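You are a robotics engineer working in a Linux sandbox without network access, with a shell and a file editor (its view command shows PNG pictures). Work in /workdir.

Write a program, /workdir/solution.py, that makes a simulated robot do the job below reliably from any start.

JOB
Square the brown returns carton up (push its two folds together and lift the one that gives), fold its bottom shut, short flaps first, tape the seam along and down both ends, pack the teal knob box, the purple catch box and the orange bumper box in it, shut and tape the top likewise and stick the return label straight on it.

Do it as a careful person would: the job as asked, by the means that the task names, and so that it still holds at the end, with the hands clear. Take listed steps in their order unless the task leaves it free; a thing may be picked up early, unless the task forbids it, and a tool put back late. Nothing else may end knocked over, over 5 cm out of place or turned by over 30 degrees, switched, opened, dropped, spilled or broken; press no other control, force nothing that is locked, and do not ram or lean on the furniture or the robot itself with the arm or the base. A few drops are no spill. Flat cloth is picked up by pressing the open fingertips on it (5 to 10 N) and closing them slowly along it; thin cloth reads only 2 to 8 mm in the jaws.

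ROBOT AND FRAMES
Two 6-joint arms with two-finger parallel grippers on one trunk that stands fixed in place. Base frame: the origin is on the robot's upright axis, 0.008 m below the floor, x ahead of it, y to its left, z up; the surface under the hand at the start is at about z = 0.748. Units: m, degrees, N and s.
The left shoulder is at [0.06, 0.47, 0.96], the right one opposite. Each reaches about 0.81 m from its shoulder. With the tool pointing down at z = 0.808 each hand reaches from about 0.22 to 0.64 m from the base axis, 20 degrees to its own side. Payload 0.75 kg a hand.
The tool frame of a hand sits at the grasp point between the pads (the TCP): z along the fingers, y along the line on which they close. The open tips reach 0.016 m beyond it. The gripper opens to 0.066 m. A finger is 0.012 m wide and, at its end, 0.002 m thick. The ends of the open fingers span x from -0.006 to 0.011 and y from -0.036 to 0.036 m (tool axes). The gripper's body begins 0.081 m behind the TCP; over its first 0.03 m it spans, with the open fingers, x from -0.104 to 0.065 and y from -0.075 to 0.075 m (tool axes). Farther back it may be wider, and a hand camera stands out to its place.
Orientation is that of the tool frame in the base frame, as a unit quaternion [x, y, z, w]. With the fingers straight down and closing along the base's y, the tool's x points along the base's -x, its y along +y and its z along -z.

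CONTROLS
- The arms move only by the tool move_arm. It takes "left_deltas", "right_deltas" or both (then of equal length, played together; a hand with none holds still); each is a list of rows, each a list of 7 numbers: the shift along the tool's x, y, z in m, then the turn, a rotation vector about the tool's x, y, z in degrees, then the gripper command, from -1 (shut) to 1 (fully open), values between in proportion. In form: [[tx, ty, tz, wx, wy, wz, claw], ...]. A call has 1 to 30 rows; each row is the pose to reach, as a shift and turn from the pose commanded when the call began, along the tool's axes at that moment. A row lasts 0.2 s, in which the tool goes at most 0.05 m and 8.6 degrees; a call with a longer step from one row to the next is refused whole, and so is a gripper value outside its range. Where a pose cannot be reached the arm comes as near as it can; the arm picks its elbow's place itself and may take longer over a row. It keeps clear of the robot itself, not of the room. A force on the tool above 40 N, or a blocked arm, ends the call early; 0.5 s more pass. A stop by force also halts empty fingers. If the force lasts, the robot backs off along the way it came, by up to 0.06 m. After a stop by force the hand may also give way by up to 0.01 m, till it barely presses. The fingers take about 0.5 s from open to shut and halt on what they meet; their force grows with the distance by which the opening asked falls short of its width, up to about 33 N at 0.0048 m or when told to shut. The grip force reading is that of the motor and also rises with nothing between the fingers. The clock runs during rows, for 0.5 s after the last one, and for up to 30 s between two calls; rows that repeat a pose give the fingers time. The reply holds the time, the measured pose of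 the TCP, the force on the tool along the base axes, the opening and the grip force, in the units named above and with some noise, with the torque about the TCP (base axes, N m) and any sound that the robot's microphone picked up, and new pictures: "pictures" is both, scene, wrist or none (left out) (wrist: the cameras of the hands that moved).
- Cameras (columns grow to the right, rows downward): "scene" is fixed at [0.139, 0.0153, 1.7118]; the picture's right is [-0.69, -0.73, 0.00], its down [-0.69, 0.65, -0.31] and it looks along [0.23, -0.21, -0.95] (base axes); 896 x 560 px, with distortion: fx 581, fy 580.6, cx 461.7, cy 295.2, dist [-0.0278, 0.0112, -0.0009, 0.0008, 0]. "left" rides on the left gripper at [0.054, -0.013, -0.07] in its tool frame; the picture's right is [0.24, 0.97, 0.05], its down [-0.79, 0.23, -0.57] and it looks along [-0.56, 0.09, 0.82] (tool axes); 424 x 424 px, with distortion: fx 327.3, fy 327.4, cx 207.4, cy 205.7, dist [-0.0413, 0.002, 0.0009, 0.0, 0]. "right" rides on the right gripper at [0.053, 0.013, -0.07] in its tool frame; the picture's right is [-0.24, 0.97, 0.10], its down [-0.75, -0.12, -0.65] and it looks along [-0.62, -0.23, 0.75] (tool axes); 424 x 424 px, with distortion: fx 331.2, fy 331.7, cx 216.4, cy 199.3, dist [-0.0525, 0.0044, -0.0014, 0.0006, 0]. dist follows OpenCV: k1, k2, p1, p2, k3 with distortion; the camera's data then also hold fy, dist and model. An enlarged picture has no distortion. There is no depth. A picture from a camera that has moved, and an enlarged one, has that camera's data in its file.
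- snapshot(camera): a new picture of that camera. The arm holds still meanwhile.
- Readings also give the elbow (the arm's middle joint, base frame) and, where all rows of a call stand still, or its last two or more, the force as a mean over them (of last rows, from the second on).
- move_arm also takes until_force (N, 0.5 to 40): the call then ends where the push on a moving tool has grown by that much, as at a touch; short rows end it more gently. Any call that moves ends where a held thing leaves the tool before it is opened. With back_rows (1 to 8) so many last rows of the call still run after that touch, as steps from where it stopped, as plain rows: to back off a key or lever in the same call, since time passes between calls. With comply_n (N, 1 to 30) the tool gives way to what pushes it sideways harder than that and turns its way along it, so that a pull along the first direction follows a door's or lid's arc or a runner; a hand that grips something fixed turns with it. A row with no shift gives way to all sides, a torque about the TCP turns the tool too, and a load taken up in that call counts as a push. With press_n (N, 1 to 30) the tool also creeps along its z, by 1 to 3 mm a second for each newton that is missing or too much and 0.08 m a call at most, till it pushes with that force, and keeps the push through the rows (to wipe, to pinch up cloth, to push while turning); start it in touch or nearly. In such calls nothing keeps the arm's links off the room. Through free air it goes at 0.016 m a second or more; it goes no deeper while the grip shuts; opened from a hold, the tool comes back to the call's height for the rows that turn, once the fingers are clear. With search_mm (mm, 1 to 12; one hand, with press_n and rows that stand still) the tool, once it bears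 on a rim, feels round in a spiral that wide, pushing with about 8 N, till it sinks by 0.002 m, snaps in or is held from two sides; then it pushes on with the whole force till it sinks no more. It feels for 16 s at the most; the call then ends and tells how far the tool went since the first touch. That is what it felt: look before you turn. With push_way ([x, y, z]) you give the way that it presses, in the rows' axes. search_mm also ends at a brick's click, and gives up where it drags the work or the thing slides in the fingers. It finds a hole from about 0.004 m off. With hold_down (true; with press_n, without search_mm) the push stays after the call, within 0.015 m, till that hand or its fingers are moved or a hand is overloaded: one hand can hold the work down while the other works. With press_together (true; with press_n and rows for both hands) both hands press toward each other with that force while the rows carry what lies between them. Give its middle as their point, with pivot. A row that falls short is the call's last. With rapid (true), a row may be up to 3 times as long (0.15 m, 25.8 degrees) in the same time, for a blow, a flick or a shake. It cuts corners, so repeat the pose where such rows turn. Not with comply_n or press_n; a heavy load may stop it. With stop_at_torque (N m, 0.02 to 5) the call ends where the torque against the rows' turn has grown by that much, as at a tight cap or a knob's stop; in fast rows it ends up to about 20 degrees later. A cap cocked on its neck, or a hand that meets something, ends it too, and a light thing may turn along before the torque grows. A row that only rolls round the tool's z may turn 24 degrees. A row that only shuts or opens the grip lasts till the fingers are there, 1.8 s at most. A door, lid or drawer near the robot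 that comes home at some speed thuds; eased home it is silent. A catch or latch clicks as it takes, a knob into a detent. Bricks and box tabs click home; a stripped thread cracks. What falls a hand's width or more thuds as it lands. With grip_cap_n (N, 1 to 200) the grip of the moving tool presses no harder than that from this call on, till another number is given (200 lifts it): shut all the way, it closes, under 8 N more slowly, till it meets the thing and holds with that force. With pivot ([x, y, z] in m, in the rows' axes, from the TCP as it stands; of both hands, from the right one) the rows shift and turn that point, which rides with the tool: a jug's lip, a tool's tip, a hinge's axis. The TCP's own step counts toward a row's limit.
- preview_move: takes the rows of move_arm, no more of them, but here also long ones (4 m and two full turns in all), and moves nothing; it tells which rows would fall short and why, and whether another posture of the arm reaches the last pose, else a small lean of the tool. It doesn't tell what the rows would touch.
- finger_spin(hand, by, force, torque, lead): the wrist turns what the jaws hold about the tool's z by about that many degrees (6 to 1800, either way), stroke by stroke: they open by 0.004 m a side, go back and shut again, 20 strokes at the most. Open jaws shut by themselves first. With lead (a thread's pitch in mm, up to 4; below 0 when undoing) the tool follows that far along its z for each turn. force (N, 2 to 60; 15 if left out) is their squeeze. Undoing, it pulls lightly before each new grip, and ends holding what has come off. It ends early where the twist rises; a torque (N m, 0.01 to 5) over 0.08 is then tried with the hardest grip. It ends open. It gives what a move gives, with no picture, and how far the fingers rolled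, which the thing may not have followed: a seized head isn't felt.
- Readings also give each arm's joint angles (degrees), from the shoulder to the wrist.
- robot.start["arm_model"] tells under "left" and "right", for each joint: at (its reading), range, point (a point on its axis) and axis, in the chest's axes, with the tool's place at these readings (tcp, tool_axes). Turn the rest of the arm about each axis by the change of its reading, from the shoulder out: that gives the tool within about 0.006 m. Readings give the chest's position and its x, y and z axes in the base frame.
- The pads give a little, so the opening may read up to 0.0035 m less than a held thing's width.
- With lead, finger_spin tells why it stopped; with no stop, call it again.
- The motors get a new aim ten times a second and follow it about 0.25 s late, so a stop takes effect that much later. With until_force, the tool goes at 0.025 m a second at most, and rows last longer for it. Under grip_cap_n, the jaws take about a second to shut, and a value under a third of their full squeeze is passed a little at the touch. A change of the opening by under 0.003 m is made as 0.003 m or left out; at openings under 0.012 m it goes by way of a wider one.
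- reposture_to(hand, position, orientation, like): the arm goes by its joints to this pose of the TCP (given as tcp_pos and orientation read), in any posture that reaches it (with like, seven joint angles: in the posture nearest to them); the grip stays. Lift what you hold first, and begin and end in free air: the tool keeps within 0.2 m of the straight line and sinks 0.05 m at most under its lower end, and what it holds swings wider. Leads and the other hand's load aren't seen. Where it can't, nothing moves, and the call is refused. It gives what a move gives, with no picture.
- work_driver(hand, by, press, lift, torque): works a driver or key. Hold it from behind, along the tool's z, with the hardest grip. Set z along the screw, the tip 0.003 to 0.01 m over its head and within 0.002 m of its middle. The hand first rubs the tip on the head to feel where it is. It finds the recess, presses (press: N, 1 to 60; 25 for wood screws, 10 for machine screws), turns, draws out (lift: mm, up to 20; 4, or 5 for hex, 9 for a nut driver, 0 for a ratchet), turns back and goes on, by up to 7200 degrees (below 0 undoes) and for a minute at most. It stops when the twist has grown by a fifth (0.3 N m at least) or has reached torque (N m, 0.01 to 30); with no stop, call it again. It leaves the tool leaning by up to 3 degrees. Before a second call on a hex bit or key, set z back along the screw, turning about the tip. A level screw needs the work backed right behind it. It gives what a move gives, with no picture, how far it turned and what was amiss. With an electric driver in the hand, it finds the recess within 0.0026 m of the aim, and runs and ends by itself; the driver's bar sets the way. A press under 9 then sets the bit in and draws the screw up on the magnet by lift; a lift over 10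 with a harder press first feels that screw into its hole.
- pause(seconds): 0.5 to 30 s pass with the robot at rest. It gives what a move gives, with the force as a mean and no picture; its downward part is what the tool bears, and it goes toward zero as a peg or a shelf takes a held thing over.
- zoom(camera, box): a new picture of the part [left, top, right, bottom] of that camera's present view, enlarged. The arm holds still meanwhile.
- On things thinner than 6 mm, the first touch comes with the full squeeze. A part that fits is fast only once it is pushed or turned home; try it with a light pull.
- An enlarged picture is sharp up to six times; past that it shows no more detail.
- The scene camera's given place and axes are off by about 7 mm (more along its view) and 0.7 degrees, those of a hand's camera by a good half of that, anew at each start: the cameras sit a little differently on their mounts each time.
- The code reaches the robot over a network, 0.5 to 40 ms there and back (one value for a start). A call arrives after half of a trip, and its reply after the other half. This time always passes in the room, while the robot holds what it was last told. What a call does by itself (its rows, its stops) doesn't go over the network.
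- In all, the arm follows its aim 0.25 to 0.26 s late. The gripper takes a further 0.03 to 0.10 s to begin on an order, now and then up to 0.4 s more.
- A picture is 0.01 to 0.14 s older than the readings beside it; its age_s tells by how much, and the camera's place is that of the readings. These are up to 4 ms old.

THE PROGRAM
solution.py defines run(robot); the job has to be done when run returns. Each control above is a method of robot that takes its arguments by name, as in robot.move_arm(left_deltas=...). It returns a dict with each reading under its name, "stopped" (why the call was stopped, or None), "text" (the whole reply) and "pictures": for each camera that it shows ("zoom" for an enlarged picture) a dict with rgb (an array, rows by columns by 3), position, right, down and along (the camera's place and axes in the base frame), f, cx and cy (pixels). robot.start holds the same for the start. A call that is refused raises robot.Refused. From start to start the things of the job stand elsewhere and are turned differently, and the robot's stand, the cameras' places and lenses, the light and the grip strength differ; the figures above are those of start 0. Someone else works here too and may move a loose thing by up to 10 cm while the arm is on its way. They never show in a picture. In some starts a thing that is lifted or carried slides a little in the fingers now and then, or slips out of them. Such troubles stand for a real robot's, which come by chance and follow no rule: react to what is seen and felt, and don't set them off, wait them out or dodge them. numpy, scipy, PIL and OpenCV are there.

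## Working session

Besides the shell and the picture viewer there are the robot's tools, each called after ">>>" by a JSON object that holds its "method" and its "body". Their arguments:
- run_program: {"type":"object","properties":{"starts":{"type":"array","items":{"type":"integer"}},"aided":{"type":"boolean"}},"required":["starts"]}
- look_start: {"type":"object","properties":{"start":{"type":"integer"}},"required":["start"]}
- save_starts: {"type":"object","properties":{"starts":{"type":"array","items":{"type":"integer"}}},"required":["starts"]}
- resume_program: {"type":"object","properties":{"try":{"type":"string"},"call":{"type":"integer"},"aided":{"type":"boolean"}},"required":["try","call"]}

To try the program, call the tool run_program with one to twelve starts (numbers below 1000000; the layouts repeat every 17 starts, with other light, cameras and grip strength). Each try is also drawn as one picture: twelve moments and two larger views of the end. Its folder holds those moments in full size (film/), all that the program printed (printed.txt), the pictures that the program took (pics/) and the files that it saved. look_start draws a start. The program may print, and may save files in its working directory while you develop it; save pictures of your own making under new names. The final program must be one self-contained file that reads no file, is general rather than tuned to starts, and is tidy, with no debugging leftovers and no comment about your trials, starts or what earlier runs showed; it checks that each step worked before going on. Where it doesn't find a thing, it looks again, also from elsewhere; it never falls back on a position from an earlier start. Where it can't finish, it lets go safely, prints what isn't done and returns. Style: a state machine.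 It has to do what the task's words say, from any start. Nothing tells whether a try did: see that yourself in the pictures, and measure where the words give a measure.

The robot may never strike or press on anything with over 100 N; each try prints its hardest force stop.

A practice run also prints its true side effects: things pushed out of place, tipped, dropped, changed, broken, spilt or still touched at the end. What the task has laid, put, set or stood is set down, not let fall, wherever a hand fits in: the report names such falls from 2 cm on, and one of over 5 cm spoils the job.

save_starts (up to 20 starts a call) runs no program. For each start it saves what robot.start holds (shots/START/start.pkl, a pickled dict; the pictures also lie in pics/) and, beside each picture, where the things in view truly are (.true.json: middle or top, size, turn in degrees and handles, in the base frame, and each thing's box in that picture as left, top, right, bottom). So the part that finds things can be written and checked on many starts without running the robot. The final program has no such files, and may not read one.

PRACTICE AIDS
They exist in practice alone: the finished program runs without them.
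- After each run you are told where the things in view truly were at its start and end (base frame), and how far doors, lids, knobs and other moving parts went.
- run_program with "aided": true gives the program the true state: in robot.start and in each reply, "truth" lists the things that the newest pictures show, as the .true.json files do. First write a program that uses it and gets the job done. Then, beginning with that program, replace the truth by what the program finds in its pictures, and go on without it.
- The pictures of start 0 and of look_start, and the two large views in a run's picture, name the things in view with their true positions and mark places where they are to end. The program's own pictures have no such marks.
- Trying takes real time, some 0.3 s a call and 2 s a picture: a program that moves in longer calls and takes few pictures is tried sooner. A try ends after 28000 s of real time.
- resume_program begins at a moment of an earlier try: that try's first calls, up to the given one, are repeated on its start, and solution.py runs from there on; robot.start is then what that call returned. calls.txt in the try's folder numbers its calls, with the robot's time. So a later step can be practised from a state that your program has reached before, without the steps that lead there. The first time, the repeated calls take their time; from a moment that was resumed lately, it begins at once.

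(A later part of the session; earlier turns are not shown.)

>>> {"method": "run_program", "body": {"starts": [510,511,512,513,514,515,516,517,518,519]}}

```text
start 510: the program ran to its end; ended at 1199 s after 567 calls; force stops 1, the hardest at 40 N; side effects: none; picture: runs/096_start510/film.png
truly, at the start (base frame, m): brown returns carton middle [0.357, -0.201, 0.75], turned -76.0 degrees; teal knob box middle [0.276, 0.021, 0.766], turned 25.0 degrees; brown returns carton inside top [0.313, -0.212, 0.826], turned -76.0 degrees; purple catch box middle [0.389, 0.064, 0.765], turned 85.0 degrees; orange bumper box middle [0.256, 0.129, 0.763], turned 48.0 degrees; return label middle [0.53, 0.081, 0.823], turned -108.0 degrees; brown returns carton back wall middle [0.393, -0.346, 0.759], turned to 178.0 degrees (shut 90.0, open 0.0); brown returns carton back top flap middle [0.479, -0.325, 0.759], turned to 0.0 degrees (shut 90.0, open 0.0); brown returns carton back bottom flap middle [0.307, -0.368, 0.759], turned to 0.0 degrees (shut 90.0, open 0.0); door panel middle [0.395, 0.228, 0.763], turned 4.0 degrees; door panel middle [0.26, 0.218, 0.763], turned 4.0 degrees; brown returns carton front top flap middle [0.443, -0.179, 0.75], turned to 0.0 degrees (shut 90.0, open 0.0); label feeder middle [0.554, 0.073, 0.785], turned -108.0 degrees; brown returns carton left wall middle [0.348, -0.167, 0.756], turned to 2.0 degrees (shut 90.0, open 0.0); brown returns carton left top flap middle [0.43, -0.146, 0.756], turned to 0.0 degrees (shut 90.0, open 0.0); carton leaflet middle [0.675, -0.238, 0.88], turned -84.0 degrees
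truly, at the end (base frame, m): brown returns carton middle [0.412, -0.136, 0.8], turned -38.0 degrees; return label middle [0.382, -0.169, 0.853], turned -128.0 degrees; brown returns carton back top flap middle [0.342, -0.228, 0.851], turned to 90.4 degrees (shut 90.0, open 0.0); brown returns carton back wall middle [0.319, -0.258, 0.8], turned to 90.9 degrees (shut 90.0, open 0.0); plain stile middle [0.362, 0.326, 0.757], turned -176.0 degrees; brown returns carton right top flap middle [0.423, -0.243, 0.844], turned to 94.0 degrees (shut 90.0, open 0.0); brown returns carton right wall middle [0.453, -0.266, 0.8], turned to 89.1 degrees (shut 90.0, open 0.0); brown returns carton left top flap middle [0.308, -0.151, 0.846], turned to 91.3 degrees (shut 90.0, open 0.0); brown returns carton front top flap middle [0.388, -0.166, 0.851], turned to 90.0 degrees (shut 90.0, open 0.0); door panel middle [0.26, 0.218, 0.763], turned 4.0 degrees; door panel middle [0.395, 0.228, 0.763], turned 4.0 degrees; red tape gun middle [0.54, -0.558, 0.777], turned 20.0 degrees; brown returns carton left wall middle [0.277, -0.128, 0.8], turned to 89.1 degrees (shut 90.0, open 0.0); door leaflet middle [0.621, 0.592, 0.88], turned -86.0 degrees
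truly, parts that move: brown returns carton back wall turns from 90 (shut) to 0 (open) degrees: 178 at the start, 45 to 178 on the way, 90.9 at the end; brown returns carton back top flap turns from 90 (shut) to 0 (open) degrees: 0 at the start, -3 to 90.5 on the way, 90.4 at the end; brown returns carton back bottom flap turns from 90 (shut) to 0 (open) degrees: 0 at the start, -5.1 to 90.4 on the way, 90 at the end; brown returns carton front top flap turns from 90 (shut) to 0 (open) degrees: 0 at the start, -3 to 90.8 on the way, 90 at the end; brown returns carton left wall turns from 90 (shut) to 0 (open) degrees: 2 at the start, 2 to 135 on the way, 89.1 at the end; brown returns carton left top flap turns from 90 (shut) to 0 (open) degrees: 0 at the start, -1.4 to 157.3 on the way, 91.3 at the end; brown returns carton front bottom flap turns from 90 (shut) to 0 (open) degrees: 0 at the start, -0.1 to 90.5 on the way, 90 at the end; brown returns carton left bottom flap turns from 90 (shut) to 0 (open) degrees: 0 at the start, 0 to 157.2 on the way, 89.7 at the end
Setback in OPEN_UP: the move was stopped: stopped in row 3 (left hand): the force on the tool passed its limit at 40 N (the readings are from after the stop); the commanded pose is now the measured one

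start 511: the program ran to its end; ended at 1377 s after 638 calls; force stops 0; side effects: none; picture: runs/096_start511/film.png
truly, at the start (base frame, m): brown returns carton middle [0.461, -0.157, 0.735], turned -94.0 degrees; teal knob box middle [0.489, 0.078, 0.751], turned -168.0 degrees; brown returns carton inside top [0.416, -0.154, 0.811], turned -94.0 degrees; purple catch box middle [0.43, 0.146, 0.75], turned -5.0 degrees; orange bumper box middle [0.489, -0.01, 0.748], turned -168.0 degrees; return label middle [0.6, 0.065, 0.808], turned -94.0 degrees; door panel middle [0.401, 0.247, 0.748], turned -4.0 degrees; brown returns carton left bottom flap middle [0.378, -0.117, 0.741], turned to 0.0 degrees (shut 90.0, open 0.0); brown returns carton front bottom flap middle [0.372, -0.152, 0.735], turned to 0.0 degrees (shut 90.0, open 0.0); brown returns carton left wall middle [0.463, -0.122, 0.741], turned to 2.0 degrees (shut 90.0, open 0.0); brown returns carton back bottom flap middle [0.363, -0.301, 0.744], turned to 0.0 degrees (shut 90.0, open 0.0); door panel middle [0.537, 0.239, 0.748], turned -4.0 degrees; brown returns carton back wall middle [0.452, -0.307, 0.744], turned to 178.0 degrees (shut 90.0, open 0.0); label feeder middle [0.626, 0.063, 0.77], turned -94.0 degrees; brown returns carton left top flap middle [0.548, -0.127, 0.741], turned to 0.0 degrees (shut 90.0, open 0.0); brown returns carton front top flap middle [0.55, -0.163, 0.735], turned to 0.0 degrees (shut 90.0, open 0.0)
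truly, at the end (base frame, m): brown returns carton middle [0.441, -0.104, 0.785], turned -37.0 degrees; return label middle [0.413, -0.14, 0.838], turned -129.0 degrees; locking bar middle [0.408, 0.66, 0.743], turned -93.0 degrees; red tape gun middle [0.453, -0.522, 0.762], turned 2.0 degrees; door panel middle [0.401, 0.247, 0.748], turned -4.0 degrees; plain stile middle [0.517, 0.34, 0.742], turned 176.0 degrees
truly, parts that move: brown returns carton left bottom flap turns from 90 (shut) to 0 (open) degrees: 0 at the start, 0 to 140.5 on the way, 89.7 at the end; brown returns carton front bottom flap turns from 90 (shut) to 0 (open) degrees: 0 at the start, -2.5 to 91 on the way, 90 at the end; brown returns carton left wall turns from 90 (shut) to 0 (open) degrees: 2 at the start, 2 to 135 on the way, 87.6 at the end; brown returns carton back bottom flap turns from 90 (shut) to 0 (open) degrees: 0 at the start, -7.3 to 90.3 on the way, 90 at the end; brown returns carton back wall turns from 90 (shut) to 0 (open) degrees: 178 at the start, 45 to 178 on the way, 92.4 at the end; brown returns carton left top flap turns from 90 (shut) to 0 (open) degrees: 0 at the start, 0 to 161.2 on the way, 92.7 at the end; brown returns carton front top flap turns from 90 (shut) to 0 (open) degrees: 0 at the start, -4 to 90.5 on the way, 90.3 at the end; brown returns carton back top flap turns from 90 (shut) to 0 (open) degrees: 0 at the start, -3.3 to 90.5 on the way, 90.3 at the end
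Setback in OPEN_UP: the carton has not opened
Setback in SET_IN_PLACE: a move is beyond the right arm's reach

start 512: the program ran to its end; ended at 1297 s after 593 calls; force stops 0; side effects: none; picture: runs/096_start512/film.png
truly, at the start (base frame, m): brown returns carton middle [0.443, 0.001, 0.745], turned -88.0 degrees; teal knob box middle [0.247, 0.131, 0.761], turned -127.0 degrees; brown returns carton inside top [0.398, 0.0, 0.822], turned -88.0 degrees; purple catch box middle [0.381, 0.179, 0.76], turned -142.0 degrees; orange bumper box middle [0.233, 0.264, 0.758], turned 21.0 degrees; return label middle [0.503, 0.23, 0.818], turned -66.0 degrees; door panel middle [0.395, 0.372, 0.758], turned 7.0 degrees; press-in hinge middle [0.521, 0.408, 0.779], turned -41.0 degrees; label feeder middle [0.527, 0.24, 0.781], turned -66.0 degrees; brown returns carton front bottom flap middle [0.354, -0.002, 0.745], turned to 0.0 degrees (shut 90.0, open 0.0); brown returns carton left bottom flap middle [0.357, 0.034, 0.752], turned to 0.0 degrees (shut 90.0, open 0.0); brown returns carton back bottom flap middle [0.359, -0.151, 0.754], turned to 0.0 degrees (shut 90.0, open 0.0); plain stile middle [0.343, 0.469, 0.753], turned -172.0 degrees; door panel middle [0.252, 0.357, 0.758], turned 10.0 degrees; brown returns carton left wall middle [0.441, 0.036, 0.752], turned to 2.0 degrees (shut 90.0, open 0.0); brown returns carton back wall middle [0.448, -0.148, 0.754], turned to 178.0 degrees (shut 90.0, open 0.0)
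truly, at the end (base frame, m): brown returns carton middle [0.406, -0.105, 0.796], turned -35.0 degrees; return label middle [0.377, -0.143, 0.848], turned -127.0 degrees; plain stile middle [0.343, 0.469, 0.753], turned -172.0 degrees; door panel middle [0.252, 0.357, 0.758], turned 10.0 degrees; door panel middle [0.395, 0.372, 0.758], turned 7.0 degrees; brown returns carton back top flap middle [0.341, -0.201, 0.846], turned to 90.6 degrees (shut 90.0, open 0.0); brown returns carton back wall middle [0.319, -0.232, 0.796], turned to 91.1 degrees (shut 90.0, open 0.0); red tape gun middle [0.467, -0.43, 0.772], turned 17.0 degrees; brown returns carton right top flap middle [0.423, -0.212, 0.838], turned to 96.5 degrees (shut 90.0, open 0.0); press-in hinge middle [0.521, 0.408, 0.779], turned -41.0 degrees; brown returns carton right wall middle [0.454, -0.233, 0.796], turned to 88.9 degrees (shut 90.0, open 0.0); brown returns carton left top flap middle [0.303, -0.125, 0.84], turned to 94.1 degrees (shut 90.0, open 0.0); brown returns carton front top flap middle [0.384, -0.136, 0.846], turned to 90.5 degrees (shut 90.0, open 0.0); locking bar middle [0.185, 0.736, 0.753], turned -86.0 degrees; label feeder middle [0.527, 0.24, 0.781], turned -66.0 degrees; brown returns carton left wall middle [0.272, -0.104, 0.796], turned to 88.9 degrees (shut 90.0, open 0.0)
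truly, parts that move: brown returns carton front bottom flap turns from 90 (shut) to 0 (open) degrees: 0 at the start, 0 to 90.5 on the way, 90 at the end; brown returns carton left bottom flap turns from 90 (shut) to 0 (open) degrees: 0 at the start, 0 to 154.6 on the way, 89.7 at the end; brown returns carton back bottom flap turns from 90 (shut) to 0 (open) degrees: 0 at the start, -8 to 90.5 on the way, 90 at the end; brown returns carton left wall turns from 90 (shut) to 0 (open) degrees: 2 at the start, 2 to 135 on the way, 88.9 at the end; brown returns carton back wall turns from 90 (shut) to 0 (open) degrees: 178 at the start, 45 to 178 on the way, 91.1 at the end; brown returns carton left top flap turns from 90 (shut) to 0 (open) degrees: 0 at the start, -2.4 to 160.8 on the way, 94.1 at the end; brown returns carton front top flap turns from 90 (shut) to 0 (open) degrees: 0 at the start, -1 to 90.8 on the way, 90.5 at the end; brown returns carton right bottom flap turns from 90 (shut) to 0 (open) degrees: -0 at the start, -0 to 163.4 on the way, 89.8 at the end
Setback in TAPE: the tape has not taken

start 513: the program ran to its end; ended at 415 s after 216 calls; force stops 1, the hardest at 41 N; side effects: none; picture: runs/096_start513/film.png
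truly, at the start (base frame, m): brown returns carton middle [0.32, -0.1, 0.743], turned -77.0 degrees; teal knob box middle [0.303, 0.136, 0.759], turned 157.0 degrees; brown returns carton inside top [0.276, -0.11, 0.82], turned -77.0 degrees; purple catch box middle [0.405, 0.107, 0.758], turned 60.0 degrees; orange bumper box middle [0.362, 0.21, 0.756], turned 170.0 degrees; return label middle [0.514, 0.079, 0.816], turned -92.0 degrees; label feeder middle [0.54, 0.079, 0.779], turned -92.0 degrees; brown returns carton back top flap middle [0.44, -0.226, 0.752], turned to 0.0 degrees (shut 90.0, open 0.0); door panel middle [0.457, 0.273, 0.756], turned -5.0 degrees; brown returns carton back wall middle [0.353, -0.246, 0.752], turned to 178.0 degrees (shut 90.0, open 0.0); door panel middle [0.322, 0.286, 0.756], turned -5.0 degrees; press-in hinge middle [0.56, 0.221, 0.779], turned -60.0 degrees; brown returns carton left top flap middle [0.395, -0.047, 0.75], turned to 0.0 degrees (shut 90.0, open 0.0); brown returns carton back bottom flap middle [0.267, -0.266, 0.752], turned to 0.0 degrees (shut 90.0, open 0.0); brown returns carton front top flap middle [0.406, -0.08, 0.743], turned to 0.0 degrees (shut 90.0, open 0.0); brown returns carton left wall middle [0.312, -0.066, 0.75], turned to 2.0 degrees (shut 90.0, open 0.0)
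truly, at the end (base frame, m): brown returns carton middle [0.295, -0.073, 0.743], turned -80.0 degrees; teal knob box middle [0.303, 0.136, 0.759], turned 157.0 degrees; brown returns carton inside top [0.251, -0.08, 0.82], turned -80.0 degrees; purple catch box middle [0.404, 0.121, 0.758], turned 120.0 degrees; orange bumper box middle [0.362, 0.21, 0.756], turned 170.0 degrees; return label middle [0.514, 0.079, 0.816], turned -92.0 degrees; red tape gun middle [0.354, -0.466, 0.77], turned 46.0 degrees; door panel middle [0.322, 0.286, 0.756], turned -5.0 degrees; brown returns carton right wall middle [0.326, -0.255, 0.746], turned to 2.0 degrees (shut 90.0, open 0.0); plain stile middle [0.463, 0.353, 0.751], turned 174.0 degrees; brown returns carton back bottom flap middle [0.232, -0.235, 0.752], turned to 0.4 degrees (shut 90.0, open 0.0); brown returns carton back wall middle [0.32, -0.221, 0.752], turned to 178.0 degrees (shut 90.0, open 0.0); door panel middle [0.457, 0.273, 0.756], turned -5.0 degrees; brown returns carton right top flap middle [0.41, -0.241, 0.746], turned to 0.1 degrees (shut 90.0, open 0.0); brown returns carton back top flap middle [0.408, -0.206, 0.752], turned to 0.0 degrees (shut 90.0, open 0.0)
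truly, parts that move: brown returns carton back top flap turns from 90 (shut) to 0 (open) degrees: 0 at the start, 0 to 0 on the way, 0 at the end; brown returns carton back wall turns from 90 (shut) to 0 (open) degrees: 178 at the start, 166 to 178 on the way, 178 at the end; brown returns carton left top flap turns from 90 (shut) to 0 (open) degrees: 0 at the start, 0 to 0 on the way, 0 at the end; brown returns carton back bottom flap turns from 90 (shut) to 0 (open) degrees: 0 at the start, 0 to 6.7 on the way, 0.4 at the end; brown returns carton front top flap turns from 90 (shut) to 0 (open) degrees: 0 at the start, 0 to 0.2 on the way, 0.2 at the end; brown returns carton left wall turns from 90 (shut) to 0 (open) degrees: 2 at the start, 2 to 14 on the way, 2 at the end; brown returns carton right wall turns from 90 (shut) to 0 (open) degrees: 2 at the start, 2 to 14 on the way, 2 at the end; brown returns carton right top flap turns from 90 (shut) to 0 (open) degrees: -0 at the start, -0 to 0.1 on the way, 0.1 at the end
Setback in OPEN_UP: the carton has not opened
Setback in OPEN_UP: the carton has not opened
Setback in OPEN_UP: the move was stopped: stopped in row 4 (left hand): the force on the tool passed its limit at 41 N (the readings are from after the stop); the commanded pose is now the measured one
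Setback in OPEN_UP: the carton has not opened
Setback in OPEN_UP: the carton has not opened
Setback in OPEN_UP: the carton has not opened
Not done: squaring up, taping the bottom shut, turning over, packing the teal knob box, packing the purple catch box, packing the orange bumper box, taping the top shut, sticking the return label on straight

start 514: the program ran to its end; ended at 1497 s after 709 calls; force stops 1, the hardest at 40 N; side effects: none; picture: runs/096_start514/film.png
truly, at the start (base frame, m): teal knob box middle [0.284, 0.172, 0.763], turned 9.0 degrees; brown returns carton inside top [0.268, -0.064, 0.822], turned -72.0 degrees; purple catch box middle [0.388, 0.172, 0.762], turned 98.0 degrees; orange bumper box middle [0.332, 0.28, 0.76], turned -87.0 degrees; return label middle [0.512, 0.198, 0.819], turned -79.0 degrees; brown returns carton left wall middle [0.3, -0.017, 0.752], turned to 2.0 degrees (shut 90.0, open 0.0); brown returns carton left top flap middle [0.381, 0.009, 0.752], turned to 0.0 degrees (shut 90.0, open 0.0); brown returns carton front top flap middle [0.395, -0.023, 0.745], turned to 0.0 degrees (shut 90.0, open 0.0); door panel middle [0.434, 0.365, 0.758], turned 14.0 degrees; brown returns carton left bottom flap middle [0.219, -0.042, 0.752], turned to 0.0 degrees (shut 90.0, open 0.0); brown returns carton front bottom flap middle [0.226, -0.077, 0.745], turned to 0.0 degrees (shut 90.0, open 0.0); brown returns carton back wall middle [0.356, -0.193, 0.754], turned to 178.0 degrees (shut 90.0, open 0.0); brown returns carton back top flap middle [0.44, -0.166, 0.754], turned to 0.0 degrees (shut 90.0, open 0.0); door panel middle [0.284, 0.373, 0.758], turned -9.0 degrees; label feeder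 middle [0.537, 0.203, 0.781], turned -79.0 degrees; brown returns carton back bottom flap middle [0.271, -0.22, 0.754], turned to 0.0 degrees (shut 90.0, open 0.0)
truly, at the end (base frame, m): brown returns carton middle [0.424, -0.091, 0.796], turned -38.0 degrees; return label middle [0.392, -0.126, 0.848], turned -129.0 degrees; door panel middle [0.284, 0.373, 0.758], turned -9.0 degrees; plain stile middle [0.403, 0.462, 0.753], turned 180.0 degrees; door panel middle [0.434, 0.365, 0.758], turned 14.0 degrees; red tape gun middle [0.383, -0.413, 0.772], turned 35.0 degrees; locking bar middle [0.254, 0.692, 0.753], turned -80.0 degrees; press-in hinge middle [0.547, 0.386, 0.784], turned -58.0 degrees; brown returns carton back wall middle [0.328, -0.211, 0.796], turned to 89.5 degrees (shut 90.0, open 0.0); brown returns carton back top flap middle [0.352, -0.181, 0.846], turned to 90.4 degrees (shut 90.0, open 0.0); brown returns carton right top flap middle [0.434, -0.197, 0.84], turned to 93.4 degrees (shut 90.0, open 0.0)
truly, parts that move: brown returns carton left wall turns from 90 (shut) to 0 (open) degrees: 2 at the start, 2 to 135 on the way, 90.5 at the end; brown returns carton left top flap turns from 90 (shut) to 0 (open) degrees: 0 at the start, -5.9 to 136.6 on the way, 90.8 at the end; brown returns carton front top flap turns from 90 (shut) to 0 (open) degrees: 0 at the start, -1.7 to 90.5 on the way, 90.4 at the end; brown returns carton left bottom flap turns from 90 (shut) to 0 (open) degrees: 0 at the start, -1.1 to 164.4 on the way, 89.7 at the end; brown returns carton front bottom flap turns from 90 (shut) to 0 (open) degrees: 0 at the start, -3 to 90.7 on the way, 90 at the end; brown returns carton back wall turns from 90 (shut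) to 0 (open) degrees: 178 at the start, 45 to 178 on the way, 89.5 at the end; brown returns carton back top flap turns from 90 (shut) to 0 (open) degrees: 0 at the start, -2.5 to 91.6 on the way, 90.4 at the end; brown returns carton back bottom flap turns from 90 (shut) to 0 (open) degrees: 0 at the start, -11.5 to 90.8 on the way, 90 at the end
Setback in OPEN_UP: the move was stopped: stopped in row 3 (left hand): the force on the tool passed its limit at 40 N (the readings are from after the stop); the commanded pose is now the measured one
Setback in CREASE_SHORT: a short flap has sprung back
Setback in CREASE_SHORT: a short flap has sprung back
Setback in PACK: the fingers have come down on the purple catch box

start 515: the program ran to its end; ended at 1420 s after 637 calls; force stops 0; side effects: purple catch box was let fall 2 cm into its place; picture: runs/096_start515/film.png
truly, at the start (base frame, m): brown returns carton middle [0.453, -0.269, 0.737], turned -94.0 degrees; teal knob box middle [0.331, -0.033, 0.754], turned -3.0 degrees; brown returns carton inside top [0.409, -0.266, 0.814], turned -94.0 degrees; purple catch box middle [0.469, 0.028, 0.753], turned 57.0 degrees; orange bumper box middle [0.331, 0.08, 0.751], turned 60.0 degrees; return label middle [0.586, -0.016, 0.81], turned -82.0 degrees; brown returns carton left bottom flap middle [0.371, -0.228, 0.743], turned to 0.0 degrees (shut 90.0, open 0.0); brown returns carton front bottom flap middle [0.365, -0.263, 0.737], turned to 0.0 degrees (shut 90.0, open 0.0); brown returns carton left wall middle [0.456, -0.234, 0.743], turned to 2.0 degrees (shut 90.0, open 0.0); door panel middle [0.372, 0.175, 0.75], turned -17.0 degrees; brown returns carton back bottom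 flap middle [0.354, -0.412, 0.746], turned to 0.0 degrees (shut 90.0, open 0.0); brown returns carton back wall middle [0.442, -0.419, 0.746], turned to 178.0 degrees (shut 90.0, open 0.0); brown returns carton left top flap middle [0.54, -0.24, 0.743], turned to 0.0 degrees (shut 90.0, open 0.0); brown returns carton front top flap middle [0.542, -0.275, 0.737], turned to 0.0 degrees (shut 90.0, open 0.0); door panel middle [0.515, 0.164, 0.75], turned -5.0 degrees; brown returns carton back top flap middle [0.531, -0.425, 0.746], turned to 0.0 degrees (shut 90.0, open 0.0)
truly, at the end (base frame, m): brown returns carton middle [0.418, -0.105, 0.787], turned -39.0 degrees; return label middle [0.39, -0.138, 0.84], turned -130.0 degrees; locking bar middle [0.366, 0.486, 0.744], turned -103.0 degrees; brown returns carton back top flap middle [0.347, -0.196, 0.838], turned to 90.3 degrees (shut 90.0, open 0.0); brown returns carton back wall middle [0.322, -0.225, 0.788], turned to 91.1 degrees (shut 90.0, open 0.0); red tape gun middle [0.435, -0.626, 0.764], turned 29.0 degrees; brown returns carton right top flap middle [0.427, -0.213, 0.83], turned to 96.7 degrees (shut 90.0, open 0.0); brown returns carton right wall middle [0.457, -0.236, 0.788], turned to 88.9 degrees (shut 90.0, open 0.0); brown returns carton left top flap middle [0.314, -0.118, 0.834], turned to 90.0 degrees (shut 90.0, open 0.0); brown returns carton front top flap middle [0.394, -0.134, 0.838], turned to 90.3 degrees (shut 90.0, open 0.0)
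truly, parts that move: brown returns carton left bottom flap turns from 90 (shut) to 0 (open) degrees: 0 at the start, 0 to 163.1 on the way, 89.7 at the end; brown returns carton front bottom flap turns from 90 (shut) to 0 (open) degrees: 0 at the start, 0 to 90.7 on the way, 90 at the end; brown returns carton left wall turns from 90 (shut) to 0 (open) degrees: 2 at the start, 2 to 135 on the way, 88.9 at the end; brown returns carton back bottom flap turns from 90 (shut) to 0 (open) degrees: 0 at the start, -4.9 to 90.7 on the way, 90 at the end; brown returns carton back wall turns from 90 (shut) to 0 (open) degrees: 178 at the start, 45 to 178 on the way, 91.1 at the end; brown returns carton left top flap turns from 90 (shut) to 0 (open) degrees: 0 at the start, -5.6 to 136.3 on the way, 90 at the end; brown returns carton front top flap turns from 90 (shut) to 0 (open) degrees: 0 at the start, -1 to 90.7 on the way, 90.3 at the end; brown returns carton back top flap turns from 90 (shut) to 0 (open) degrees: 0 at the start, -2.6 to 90.7 on the way, 90.3 at the end
Setback in CHECK_TAPE: some tape is missing

start 516: the program ran to its end; ended at 226 s after 121 calls; force stops 3, the hardest at 40 N; side effects: none; picture: runs/096_start516/film.png
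truly, at the start (base frame, m): brown returns carton middle [0.324, -0.192, 0.738], turned -87.0 degrees; teal knob box middle [0.315, 0.145, 0.754], turned 77.0 degrees; brown returns carton inside top [0.28, -0.194, 0.815], turned -87.0 degrees; purple catch box middle [0.398, 0.051, 0.753], turned 78.0 degrees; orange bumper box middle [0.281, 0.025, 0.751], turned -21.0 degrees; return label middle [0.514, 0.051, 0.812], turned -90.0 degrees; brown returns carton back top flap middle [0.421, -0.337, 0.747], turned to 0.0 degrees (shut 90.0, open 0.0); brown returns carton back wall middle [0.332, -0.341, 0.747], turned to 178.0 degrees (shut 90.0, open 0.0); red tape gun middle [0.345, -0.519, 0.765], turned -9.0 degrees; brown returns carton back bottom flap middle [0.243, -0.346, 0.747], turned to 0.0 degrees (shut 90.0, open 0.0); carton leaflet middle [0.657, -0.272, 0.869], turned -94.0 degrees; brown returns carton front top flap middle [0.413, -0.187, 0.738], turned to 0.0 degrees (shut 90.0, open 0.0); brown returns carton left top flap middle [0.407, -0.152, 0.745], turned to 0.0 degrees (shut 90.0, open 0.0); brown returns carton left wall middle [0.323, -0.157, 0.745], turned to 2.0 degrees (shut 90.0, open 0.0); door panel middle [0.311, 0.254, 0.751], turned -9.0 degrees; brown returns carton left bottom flap middle [0.238, -0.161, 0.745], turned to 0.0 degrees (shut 90.0, open 0.0)
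truly, at the end (base frame, m): brown returns carton middle [0.234, -0.171, 0.738], turned -94.0 degrees; teal knob box middle [0.315, 0.145, 0.754], turned 77.0 degrees; brown returns carton inside top [0.189, -0.168, 0.815], turned -94.0 degrees; purple catch box middle [0.398, 0.051, 0.753], turned 78.0 degrees; orange bumper box middle [0.281, 0.025, 0.751], turned -21.0 degrees; return label middle [0.514, 0.051, 0.812], turned -90.0 degrees; red tape gun middle [0.343, -0.535, 0.765], turned -9.0 degrees; plain stile middle [0.43, 0.337, 0.747], turned 175.0 degrees; brown returns carton right top flap middle [0.306, -0.361, 0.741], turned to 0.2 degrees (shut 90.0, open 0.0); door panel middle [0.311, 0.254, 0.751], turned -9.0 degrees; brown returns carton back top flap middle [0.312, -0.327, 0.748], turned to -1.0 degrees (shut 90.0, open 0.0); brown returns carton back wall middle [0.224, -0.32, 0.747], turned to 178.0 degrees (shut 90.0, open 0.0); brown returns carton back bottom flap middle [0.135, -0.314, 0.748], turned to -0.5 degrees (shut 90.0, open 0.0); door panel middle [0.449, 0.227, 0.751], turned -8.0 degrees
truly, parts that move: brown returns carton back top flap turns from 90 (shut) to 0 (open) degrees: 0 at the start, -1 to 1.3 on the way, -1 at the end; brown returns carton back wall turns from 90 (shut) to 0 (open) degrees: 178 at the start, 168.7 to 178 on the way, 178 at the end; brown returns carton back bottom flap turns from 90 (shut) to 0 (open) degrees: 0 at the start, -0.6 to 4.5 on the way, -0.5 at the end; brown returns carton front top flap turns from 90 (shut) to 0 (open) degrees: 0 at the start, -0.2 to 0.4 on the way, -0.2 at the end; brown returns carton left top flap turns from 90 (shut) to 0 (open) degrees: 0 at the start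, 0 to 0.5 on the way, 0.5 at the end; brown returns carton left wall turns from 90 (shut) to 0 (open) degrees: 2 at the start, 2 to 11.3 on the way, 2 at the end; brown returns carton left bottom flap turns from 90 (shut) to 0 (open) degrees: 0 at the start, -1.1 to 1.8 on the way, -0.6 at the end; brown returns carton front bottom flap turns from 90 (shut) to 0 (open) degrees: 0 at the start, -1.5 to 1 on the way, 1 at the end
Setback in OPEN_UP: the carton has not opened
Setback in OPEN_UP: the carton has not opened
Setback in OPEN_UP: the carton has not opened
Setback in RECOVER: the move was stopped: stopped in row 7 (left hand): the force on the tool passed its limit at 40 N (the readings are from after the stop); the commanded pose is now the measured one
Setback in RECOVER: the move was stopped: stopped in row 3 (left hand): the force on the tool passed its limit at 40 N (the readings are from after the stop); the commanded pose is now the measured one
Setback in RECOVER: the move was stopped: stopped in row 3 (left hand): the force on the tool passed its limit at 40 N (the readings are from after the stop); the commanded pose is now the measured one
Not done: squaring up, taping the bottom shut, turning over, packing the teal knob box, packing the purple catch box, packing the orange bumper box, taping the top shut, sticking the return label on straight

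start 517: the program ran to its end; ended at 1391 s after 661 calls; force stops 0; side effects: none; picture: runs/096_start517/film.png
truly, at the start (base frame, m): brown returns carton middle [0.413, -0.122, 0.738], turned -74.0 degrees; teal knob box middle [0.402, 0.063, 0.754], turned 118.0 degrees; brown returns carton inside top [0.371, -0.135, 0.815], turned -74.0 degrees; purple catch box middle [0.505, 0.095, 0.753], turned -105.0 degrees; orange bumper box middle [0.451, 0.188, 0.751], turned -95.0 degrees; return label middle [0.665, 0.141, 0.812], turned -98.0 degrees; brown returns carton front bottom flap middle [0.328, -0.148, 0.738], turned to 0.0 degrees (shut 90.0, open 0.0); brown returns carton back bottom flap middle [0.371, -0.291, 0.747], turned to 0.0 degrees (shut 90.0, open 0.0); brown returns carton left bottom flap middle [0.322, -0.113, 0.745], turned to 0.0 degrees (shut 90.0, open 0.0); brown returns carton back wall middle [0.456, -0.266, 0.747], turned to 178.0 degrees (shut 90.0, open 0.0); brown returns carton left wall middle [0.403, -0.089, 0.745], turned to 2.0 degrees (shut 90.0, open 0.0); door panel middle [0.425, 0.292, 0.752], turned -2.0 degrees; brown returns carton front top flap middle [0.499, -0.097, 0.738], turned to 0.0 degrees (shut 90.0, open 0.0); brown returns carton left top flap middle [0.485, -0.065, 0.745], turned to 0.0 degrees (shut 90.0, open 0.0); brown returns carton back top flap middle [0.541, -0.241, 0.747], turned to 0.0 degrees (shut 90.0, open 0.0); door panel middle [0.57, 0.275, 0.752], turned -16.0 degrees
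truly, at the end (base frame, m): brown returns carton middle [0.476, -0.107, 0.789], turned -40.0 degrees; return label middle [0.445, -0.141, 0.841], turned -131.0 degrees; door panel middle [0.425, 0.292, 0.752], turned -2.0 degrees; locking bar middle [0.416, 0.649, 0.746], turned -85.0 degrees; red tape gun middle [0.492, -0.475, 0.765], turned 42.0 degrees; brown returns carton back wall middle [0.382, -0.229, 0.789], turned to 92.1 degrees (shut 90.0, open 0.0); brown returns carton back top flap middle [0.406, -0.199, 0.839], turned to 90.3 degrees (shut 90.0, open 0.0); brown returns carton right top flap middle [0.485, -0.216, 0.833], turned to 93.1 degrees (shut 90.0, open 0.0); plain stile middle [0.598, 0.372, 0.746], turned 174.0 degrees
truly, parts that move: brown returns carton front bottom flap turns from 90 (shut) to 0 (open) degrees: 0 at the start, -2.3 to 90.6 on the way, 90 at the end; brown returns carton back bottom flap turns from 90 (shut) to 0 (open) degrees: 0 at the start, -6.6 to 90.4 on the way, 90 at the end; brown returns carton left bottom flap turns from 90 (shut) to 0 (open) degrees: 0 at the start, 0 to 129.6 on the way, 89.7 at the end; brown returns carton back wall turns from 90 (shut) to 0 (open) degrees: 178 at the start, 45 to 178 on the way, 92.1 at the end; brown returns carton left wall turns from 90 (shut) to 0 (open) degrees: 2 at the start, 2 to 135 on the way, 87.9 at the end; brown returns carton front top flap turns from 90 (shut) to 0 (open) degrees: 0 at the start, -4 to 90.4 on the way, 90.3 at the end; brown returns carton left top flap turns from 90 (shut) to 0 (open) degrees: 0 at the start, -1.5 to 163.7 on the way, 93 at the end; brown returns carton back top flap turns from 90 (shut) to 0 (open) degrees: 0 at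 the start, -2.9 to 90.5 on the way, 90.3 at the end
Setback in FOLD_LONG: a flap has sprung back

start 518: the program ran to its end; ended at 1254 s after 565 calls; force stops 0; side effects: none; picture: runs/096_start518/film.png
truly, at the start (base frame, m): brown returns carton middle [0.425, -0.079, 0.751], turned -82.0 degrees; teal knob box middle [0.298, 0.102, 0.768], turned -127.0 degrees; brown returns carton inside top [0.381, -0.084, 0.828], turned -82.0 degrees; purple catch box middle [0.426, 0.172, 0.767], turned 122.0 degrees; orange bumper box middle [0.327, 0.226, 0.765], turned 44.0 degrees; return label middle [0.551, 0.173, 0.824], turned -88.0 degrees; brown returns carton left bottom flap middle [0.336, -0.055, 0.757], turned to 0.0 degrees (shut 90.0, open 0.0); brown returns carton front bottom flap middle [0.337, -0.09, 0.751], turned to 0.0 degrees (shut 90.0, open 0.0); brown returns carton left wall middle [0.421, -0.044, 0.757], turned to 2.0 degrees (shut 90.0, open 0.0); brown returns carton back bottom flap middle [0.357, -0.239, 0.76], turned to 0.0 degrees (shut 90.0, open 0.0); brown returns carton back wall middle [0.445, -0.227, 0.76], turned to 178.0 degrees (shut 90.0, open 0.0); brown returns carton left top flap middle [0.505, -0.033, 0.757], turned to 0.0 degrees (shut 90.0, open 0.0); brown returns carton front top flap middle [0.513, -0.067, 0.751], turned to 0.0 degrees (shut 90.0, open 0.0); brown returns carton back top flap middle [0.533, -0.215, 0.76], turned to 0.0 degrees (shut 90.0, open 0.0); red tape gun middle [0.412, -0.4, 0.778], turned -7.0 degrees; door panel middle [0.325, 0.322, 0.764], turned -1.0 degrees
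truly, at the end (base frame, m): brown returns carton middle [0.416, -0.104, 0.801], turned -35.0 degrees; return label middle [0.388, -0.141, 0.854], turned -125.0 degrees; door panel middle [0.325, 0.322, 0.764], turned -1.0 degrees; plain stile middle [0.429, 0.44, 0.759], turned -179.0 degrees; red tape gun middle [0.413, -0.401, 0.778], turned -8.0 degrees; door panel middle [0.472, 0.317, 0.764], turned 8.0 degrees; brown returns carton back wall middle [0.329, -0.231, 0.802], turned to 90.6 degrees (shut 90.0, open 0.0); brown returns carton back top flap middle [0.351, -0.2, 0.852], turned to 90.3 degrees (shut 90.0, open 0.0); brown returns carton right top flap middle [0.433, -0.21, 0.848], turned to 90.9 degrees (shut 90.0, open 0.0); brown returns carton right wall middle [0.464, -0.232, 0.801], turned to 89.4 degrees (shut 90.0, open 0.0)
truly, parts that move: brown returns carton left bottom flap turns from 90 (shut) to 0 (open) degrees: 0 at the start, 0 to 164.5 on the way, 89.7 at the end; brown returns carton front bottom flap turns from 90 (shut) to 0 (open) degrees: 0 at the start, 0 to 90.6 on the way, 90 at the end; brown returns carton left wall turns from 90 (shut) to 0 (open) degrees: 2 at the start, 2 to 135 on the way, 89.4 at the end; brown returns carton back bottom flap turns from 90 (shut) to 0 (open) degrees: 0 at the start, -3.6 to 90.6 on the way, 90 at the end; brown returns carton back wall turns from 90 (shut) to 0 (open) degrees: 178 at the start, 45 to 178 on the way, 90.6 at the end; brown returns carton left top flap turns from 90 (shut) to 0 (open) degrees: 0 at the start, -1.4 to 152.7 on the way, 90 at the end; brown returns carton front top flap turns from 90 (shut) to 0 (open) degrees: 0 at the start, -3.2 to 90.4 on the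 way, 90.3 at the end; brown returns carton back top flap turns from 90 (shut) to 0 (open) degrees: 0 at the start, -2.6 to 90.4 on the way, 90.3 at the end

start 519: the program ran to its end; ended at 1444 s after 664 calls; force stops 0; side effects: none; picture: runs/096_start519/film.png
truly, at the start (base frame, m): brown returns carton middle [0.319, -0.143, 0.752], turned -79.0 degrees; teal knob box middle [0.265, 0.038, 0.768], turned 31.0 degrees; brown returns carton inside top [0.275, -0.151, 0.828], turned -79.0 degrees; purple catch box middle [0.44, 0.148, 0.767], turned -107.0 degrees; orange bumper box middle [0.31, 0.184, 0.765], turned -117.0 degrees; return label middle [0.561, 0.104, 0.825], turned -99.0 degrees; brown returns carton back top flap middle [0.434, -0.273, 0.761], turned to 0.0 degrees (shut 90.0, open 0.0); brown returns carton back wall middle [0.347, -0.29, 0.761], turned to 178.0 degrees (shut 90.0, open 0.0); brown returns carton front top flap middle [0.406, -0.126, 0.752], turned to 0.0 degrees (shut 90.0, open 0.0); brown returns carton left top flap middle [0.396, -0.092, 0.758], turned to 0.0 degrees (shut 90.0, open 0.0); brown returns carton left wall middle [0.312, -0.108, 0.758], turned to 2.0 degrees (shut 90.0, open 0.0); brown returns carton back bottom flap middle [0.26, -0.307, 0.761], turned to 0.0 degrees (shut 90.0, open 0.0); carton leaflet middle [0.643, -0.206, 0.882], turned -98.0 degrees; brown returns carton front bottom flap middle [0.232, -0.16, 0.752], turned to 0.0 degrees (shut 90.0, open 0.0); brown returns carton left bottom flap middle [0.229, -0.124, 0.758], turned to 0.0 degrees (shut 90.0, open 0.0); red tape gun middle [0.388, -0.492, 0.779], turned 31.0 degrees
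truly, at the end (base frame, m): brown returns carton middle [0.405, -0.096, 0.802], turned -35.0 degrees; return label middle [0.376, -0.129, 0.855], turned -126.0 degrees; door panel middle [0.32, 0.315, 0.765], turned -19.0 degrees; red tape gun middle [0.391, -0.49, 0.779], turned 30.0 degrees; plain stile middle [0.472, 0.406, 0.759], turned 163.0 degrees; locking bar middle [0.338, 0.676, 0.76], turned -101.0 degrees; door panel middle [0.487, 0.284, 0.765], turned -31.0 degrees
truly, parts that move: brown returns carton back top flap turns from 90 (shut) to 0 (open) degrees: 0 at the start, -3.1 to 90.6 on the way, 90.4 at the end; brown returns carton back wall turns from 90 (shut) to 0 (open) degrees: 178 at the start, 45 to 178 on the way, 89.9 at the end; brown returns carton front top flap turns from 90 (shut) to 0 (open) degrees: 0 at the start, -2 to 90.5 on the way, 90.5 at the end; brown returns carton left top flap turns from 90 (shut) to 0 (open) degrees: 0 at the start, -2.1 to 155.4 on the way, 92.1 at the end; brown returns carton left wall turns from 90 (shut) to 0 (open) degrees: 2 at the start, 2 to 135 on the way, 90.1 at the end; brown returns carton back bottom flap turns from 90 (shut) to 0 (open) degrees: 0 at the start, -7 to 90.5 on the way, 90 at the end; brown returns carton front bottom flap turns from 90 (shut) to 0 (open) degrees: 0 at the start, -0.8 to 90.5 on the way, 90 at the end; brown returns carton left bottom flap turns from 90 (shut) to 0 (open) degrees: 0 at the start, -0.4 to 154.6 on the way, 89.7 at the end
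Setback in OPEN_UP: the carton has not opened
Setback in OPEN_UP: the carton has not opened
Setback in PACK: the purple catch box is not in the fingers
```

```bash
cd /workdir; ls runs/096_start516; sed -n 30,125p runs/096_start516/calls.txt | cut -c1-60 | paste - - - | cut -c1-200 | head -40; cat PP; ./PP '09[2-4]*' 4 | cut -c1-220
```

```text
calls.txt
film
film.png
pics
printed.txt
solution.py
30 74.0 s zoom	31 74.0 s snapshot	32 80.6 s move_arm
33 85.8 s move_arm	34 85.8 s zoom	35 85.8 s snapshot
36 85.8 s snapshot	37 88.5 s move_arm	38 89.8 s move_arm
39 92.2 s move_arm	40 94.7 s move_arm	41 97.2 s move_arm
42 99.3 s move_arm	43 102.7 s move_arm	44 106.8 s move_arm
45 108.7 s move_arm	46 109.4 s reposture_to	47 110.4 s move_arm
48 111.7 s move_arm	49 112.4 s reposture_to	50 113.3 s move_arm
51 115.4 s move_arm	52 117.1 s move_arm	53 121.3 s move_arm
54 121.3 s zoom	55 121.4 s snapshot	56 121.4 s snapshot
57 129.6 s move_arm	58 129.6 s zoom	59 129.6 s snapshot
60 129.6 s snapshot	61 132.3 s move_arm	62 133.6 s move_arm
63 135.9 s move_arm	64 138.4 s move_arm	65 141.0 s move_arm
66 143.5 s move_arm	67 147.6 s move_arm	68 149.5 s move_arm
69 150.3 s reposture_to	70 151.2 s move_arm	71 152.5 s move_arm
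72 153.2 s reposture_to	73 154.1 s move_arm	74 156.0 s move_arm
75 157.7 s move_arm	76 159.4 s move_arm	77 162.8 s move_arm
78 162.8 s zoom	79 162.8 s snapshot	80 162.8 s snapshot
81 170.4 s move_arm	82 170.4 s zoom	83 170.5 s snapshot
84 170.5 s snapshot	85 173.1 s move_arm	86 174.4 s move_arm
87 176.8 s move_arm	88 179.3 s move_arm	89 181.8 s move_arm
90 184.3 s move_arm	91 188.5 s move_arm	92 190.4 s move_arm
93 191.1 s reposture_to	94 192.1 s move_arm	95 193.3 s move_arm
96 194.1 s reposture_to	97 195.0 s move_arm	98 197.1 s move_arm
99 198.8 s move_arm	100 200.8 s move_arm	101 201.5 s reposture_to
102 202.4 s move_arm	103 203.8 s move_arm	104 204.5 s reposture_to
105 205.4 s move_arm	106 206.7 s move_arm	107 207.9 s move_arm
108 208.6 s reposture_to	109 209.5 s move_arm	110 210.8 s move_arm
111 211.5 s reposture_to	112 212.4 s move_arm	113 213.8 s move_arm
114 214.9 s move_arm	115 215.7 s reposture_to	116 216.6 s move_arm
117 217.9 s move_arm	118 218.6 s reposture_to	119 219.5 s move_arm
120 220.8 s move_arm	121 225.6 s move_arm	
#!/usr/bin/env python3
# PP glob: pop attempts: real force estimate (right), readings, outcome
exec(open('/workdir/off.py').read())
import re,json
for d in sorted(glob.glob('runs/'+sys.argv[1])):
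    if not os.path.exists(d+'/kp.txt'): continue
    K={}
    for l in open(d+'/kp.txt'):
        h,qc,qr,f,mo,n=json.loads(l); K[h,n]=(np.array(qc),np.array(qr),np.array(f))
    L=open(d+'/log.txt').read().split('==== STATE ')
    for part in L:
        if not part.startswith('OPEN_UP') or ' miss ' not in part: continue
        tail=part[part.rindex(' miss '):]; o=[]
        for m in list(re.finditer(r'\[(\d+) \d+\] T \[.*?LW=(\d+).* t(\d+)',tail))[:int(sys.argv[2]) if len(sys.argv)>2 else 2]:
            n=int(m[1])-1; n0=n0 if o else n; qc,qr,f=K[RIGHT,n]; p=forward(RIGHT,qr)[0]-SHOULDER[RIGHT]
            o.append(f"P{np.radians(qc[0]-qr[0]-0.13)*70/p[0]:.0f} f{np.linalg.norm(K[LEFT,n][2]):.0f}/{np.linalg.norm(f):.0f} LW{m[2]}"+(f" t{m[3]}" if m[3]!='0' else ''))
        if o: print(d[5:].replace('start',''),f"r{p[0]:.2f} pitch{math.degrees(math.asin(-forward(RIGHT,K[RIGHT,n0][1])[1][2,2])):.0f}/{math.degrees(math.asin(-forward(LEFT,K[LEFT,n0][1])[1][2,2])):.0f} {K[LEFT,n0][2].round().astype(int)}",*o,sep='; ')
092_209; r0.32 pitch59/45 [ 0 14 12]; P20 f19/19 LW3; P19 f12/21 LW8; P9 f8/13 LW18 t5; P2 f8/5 LW77
092_211; r0.38 pitch79/56 [-9 17 18]; P18 f26/18 LW2; P18 f23/20 LW6; P8 f9/8 LW30; P2 f10/4 LW83 t1
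092_215; r0.33 pitch79/61 [-6 16 18]; P18 f25/19 LW2; P18 f23/17 LW6; P11 f11/12 LW14 t6; P4 f11/10 LW78
092_220; r0.32 pitch70/60 [-6 18 17]; P19 f26/21 LW2; P18 f20/19 LW7; P6 f10/9 LW30; P5 f14/11 LW78 t1
092_234; r0.36 pitch59/61 [-9 19 17]; P19 f27/20 LW3; P19 f26/19 LW7; P7 f12/8 LW30; P5 f18/11 LW78
092_236; r0.27 pitch77/62 [-6 20 18]; P21 f27/24 LW2; P21 f18/23 LW2 t2; P7 f11/9 LW30; P5 f7/9 LW78
092_239; r0.38 pitch77/61 [-16  25  16]; P17 f34/18 LW2; P17 f21/19 LW6; P7 f10/9 LW31; P6 f16/13 LW78
092_241; r0.33 pitch77/63 [-9 21 22]; P19 f32/19 LW2; P19 f28/19 LW5; P9 f10/10 LW31; P7 f10/12 LW79
092_242; r0.34 pitch75/62 [-11  24  22]; P20 f35/21 LW2; P20 f32/19 LW7; P8 f13/9 LW31; P6 f6/13 LW78
092_246; r0.36 pitch79/62 [-8 14 14]; P18 f22/20 LW2; P-1 f19/7 LW2; P-0 f10/6 LW2
092_246; r0.36 pitch79/63 [-10  16  17]; P17 f25/20 LW2; P17 f24/16 LW7; P6 f14/8 LW31; P5 f5/13 LW78
092_247; r0.26 pitch77/65 [-10  29  22]; P17 f38/19 LW2; P17 f29/17 LW6; P13 f11/14 LW2 t11
092_247; r0.23 pitch77/64 [-9 24 21]; P17 f33/18 LW2; P16 f29/16 LW2 t2; P-1 f6/7 LW2; P-1 f10/7 LW2
093_301; r0.32 pitch68/52 [-6 19 17]; P21 f26/22 LW2; P22 f23/24 LW7; P10 f9/9 LW30; P3 f11/4 LW80
093_302; r0.36 pitch59/61 [-8 18 16]; P19 f25/20 LW3; P19 f27/21 LW7; P8 f13/8 LW30; P4 f10/11 LW78
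093_303; r0.33 pitch78/63 [-7 17 16]; P16 f24/17 LW2; P17 f19/18 LW6; P7 f12/9 LW30; P4 f6/10 LW78 t1
093_304; r0.27 pitch77/63 [-8 27 18]; P22 f33/24 LW2; P23 f31/24 LW6; P10 f12/10 LW30; P6 f9/9 LW78 t1
093_306; r0.33 pitch60/64 [-11  27  20]; P22 f35/26 LW4; P23 f32/27 LW8; P11 f9/14 LW31; P6 f10/5 LW78
093_307; r0.37 pitch77/61 [-10  21  15]; P18 f28/20 LW2; P19 f17/20 LW7; P9 f14/10 LW31; P5 f14/13 LW78
093_308; r0.38 pitch77/61 [-10  14  17]; P17 f24/21 LW2; P-0 f14/7 LW2
093_308; r0.38 pitch69/61 [-9 16 16]; P18 f24/19 LW2; P18 f21/17 LW7; P10 f10/9 LW31; P7 f10/14 LW78
093_309; r0.27 pitch76/62 [-9 20 19]; P21 f29/21 LW2; P22 f27/21 LW6; P14 f12/14 LW22 t3; P6 f9/12 LW78
093_312; r0.23 pitch76/60 [-7 24 19]; P24 f31/27 LW2; P25 f25/24 LW7; P8 f11/9 LW30; P5 f11/9 LW78
093_314; r0.36 pitch79/62 [-3 11 12]; P20 f17/21 LW2; P20 f17/18 LW7; P9 f10/9 LW31; P5 f10/12 LW78
093_315; r0.26 pitch77/64 [-4 17 17]; P20 f25/19 LW2; P21 f25/20 LW6; P15 f12/16 LW2 t11
093_315; r0.25 pitch77/64 [-8 23 20]; P18 f31/20 LW2; P19 f32/20 LW2 t2; P14 f12/14 LW7 t9
093_315; r0.24 pitch60/65 [-10  29  23]; P23 f38/27 LW3
093_315; r0.26 pitch68/65 [-9 27 23]; P20 f37/20 LW2; P20 f29/21 LW7; P7 f15/8 LW30; P5 f9/11 LW78
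093_316; r0.37 pitch61/52 [-5 16 14]; P15 f22/19 LW3; P16 f17/17 LW8; P5 f18/9 LW27 t1; P2 f10/10 LW78
094_215; r0.31 pitch79/63 [-9 19 15]; P17 f26/18 LW2; P18 f23/18 LW6; P16 f16/16 LW14; P7 f8/7 LW30
094_246; r0.37 pitch79/62 [-8 16 16]; P19 f24/24 LW2; P19 f22/17 LW6; P19 f16/19 LW14; P9 f10/9 LW31
094_301; r0.34 pitch68/52 [-7 20 18]; P21 f28/25 LW2; P22 f23/24 LW7; P21 f19/21 LW15; P10 f10/10 LW30
094_302; r0.35 pitch59/61 [-9 20 16]; P19 f27/19 LW3; P20 f21/21 LW7; P17 f17/17 LW15; P8 f13/9 LW30
094_312; r0.22 pitch76/60 [-8 24 17]; P23 f31/25 LW2; P25 f20/23 LW7; P23 f19/22 LW12 t1; P0 f9/7 LW2
094_312; r0.21 pitch67/60 [-2 18 21]; P24 f28/28 LW2; P26 f26/24 LW8; P23 f21/26 LW11 t1; P0 f11/6 LW2
094_312; r0.23 pitch76/60 [-7 24 17]; P21 f30/22 LW2; P22 f30/22 LW6; P18 f21/16 LW14; P7 f10/8 LW30
094_315; r0.26 pitch77/64 [-4 16 17]; P20 f23/20 LW2; P21 f25/21 LW6; P20 f18/20 LW10 t1; P17 f10/15 LW2 t11
094_315; r0.25 pitch77/64 [-10  25  22]; P16 f35/17 LW2; P18 f31/17 LW2 t2; P16 f23/16 LW13; P9 f14/10 LW23 t2
094_407; r0.31 pitch70/60 [-11  23  18]; P20 f32/21 LW2; P20 f25/20 LW7; P18 f17/18 LW14; P7 f11/10 LW30
094_412; r0.37 pitch75/61 [-11  22  23]; P22 f34/22 LW2; P21 f33/20 LW7; P21 f28/20 LW15; P11 f10/9 LW30
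094_413; r0.31 pitch67/45 [-3 16 12]; P18 f21/20 LW3; P19 f26/20 LW7; P16 f12/18 LW15; P7 f9/8 LW30
094_415; r0.41 pitch79/56 [-7 15 18]; P18 f24/19 LW2; P18 f22/19 LW6; P18 f20/18 LW14; P10 f9/10 LW30
```

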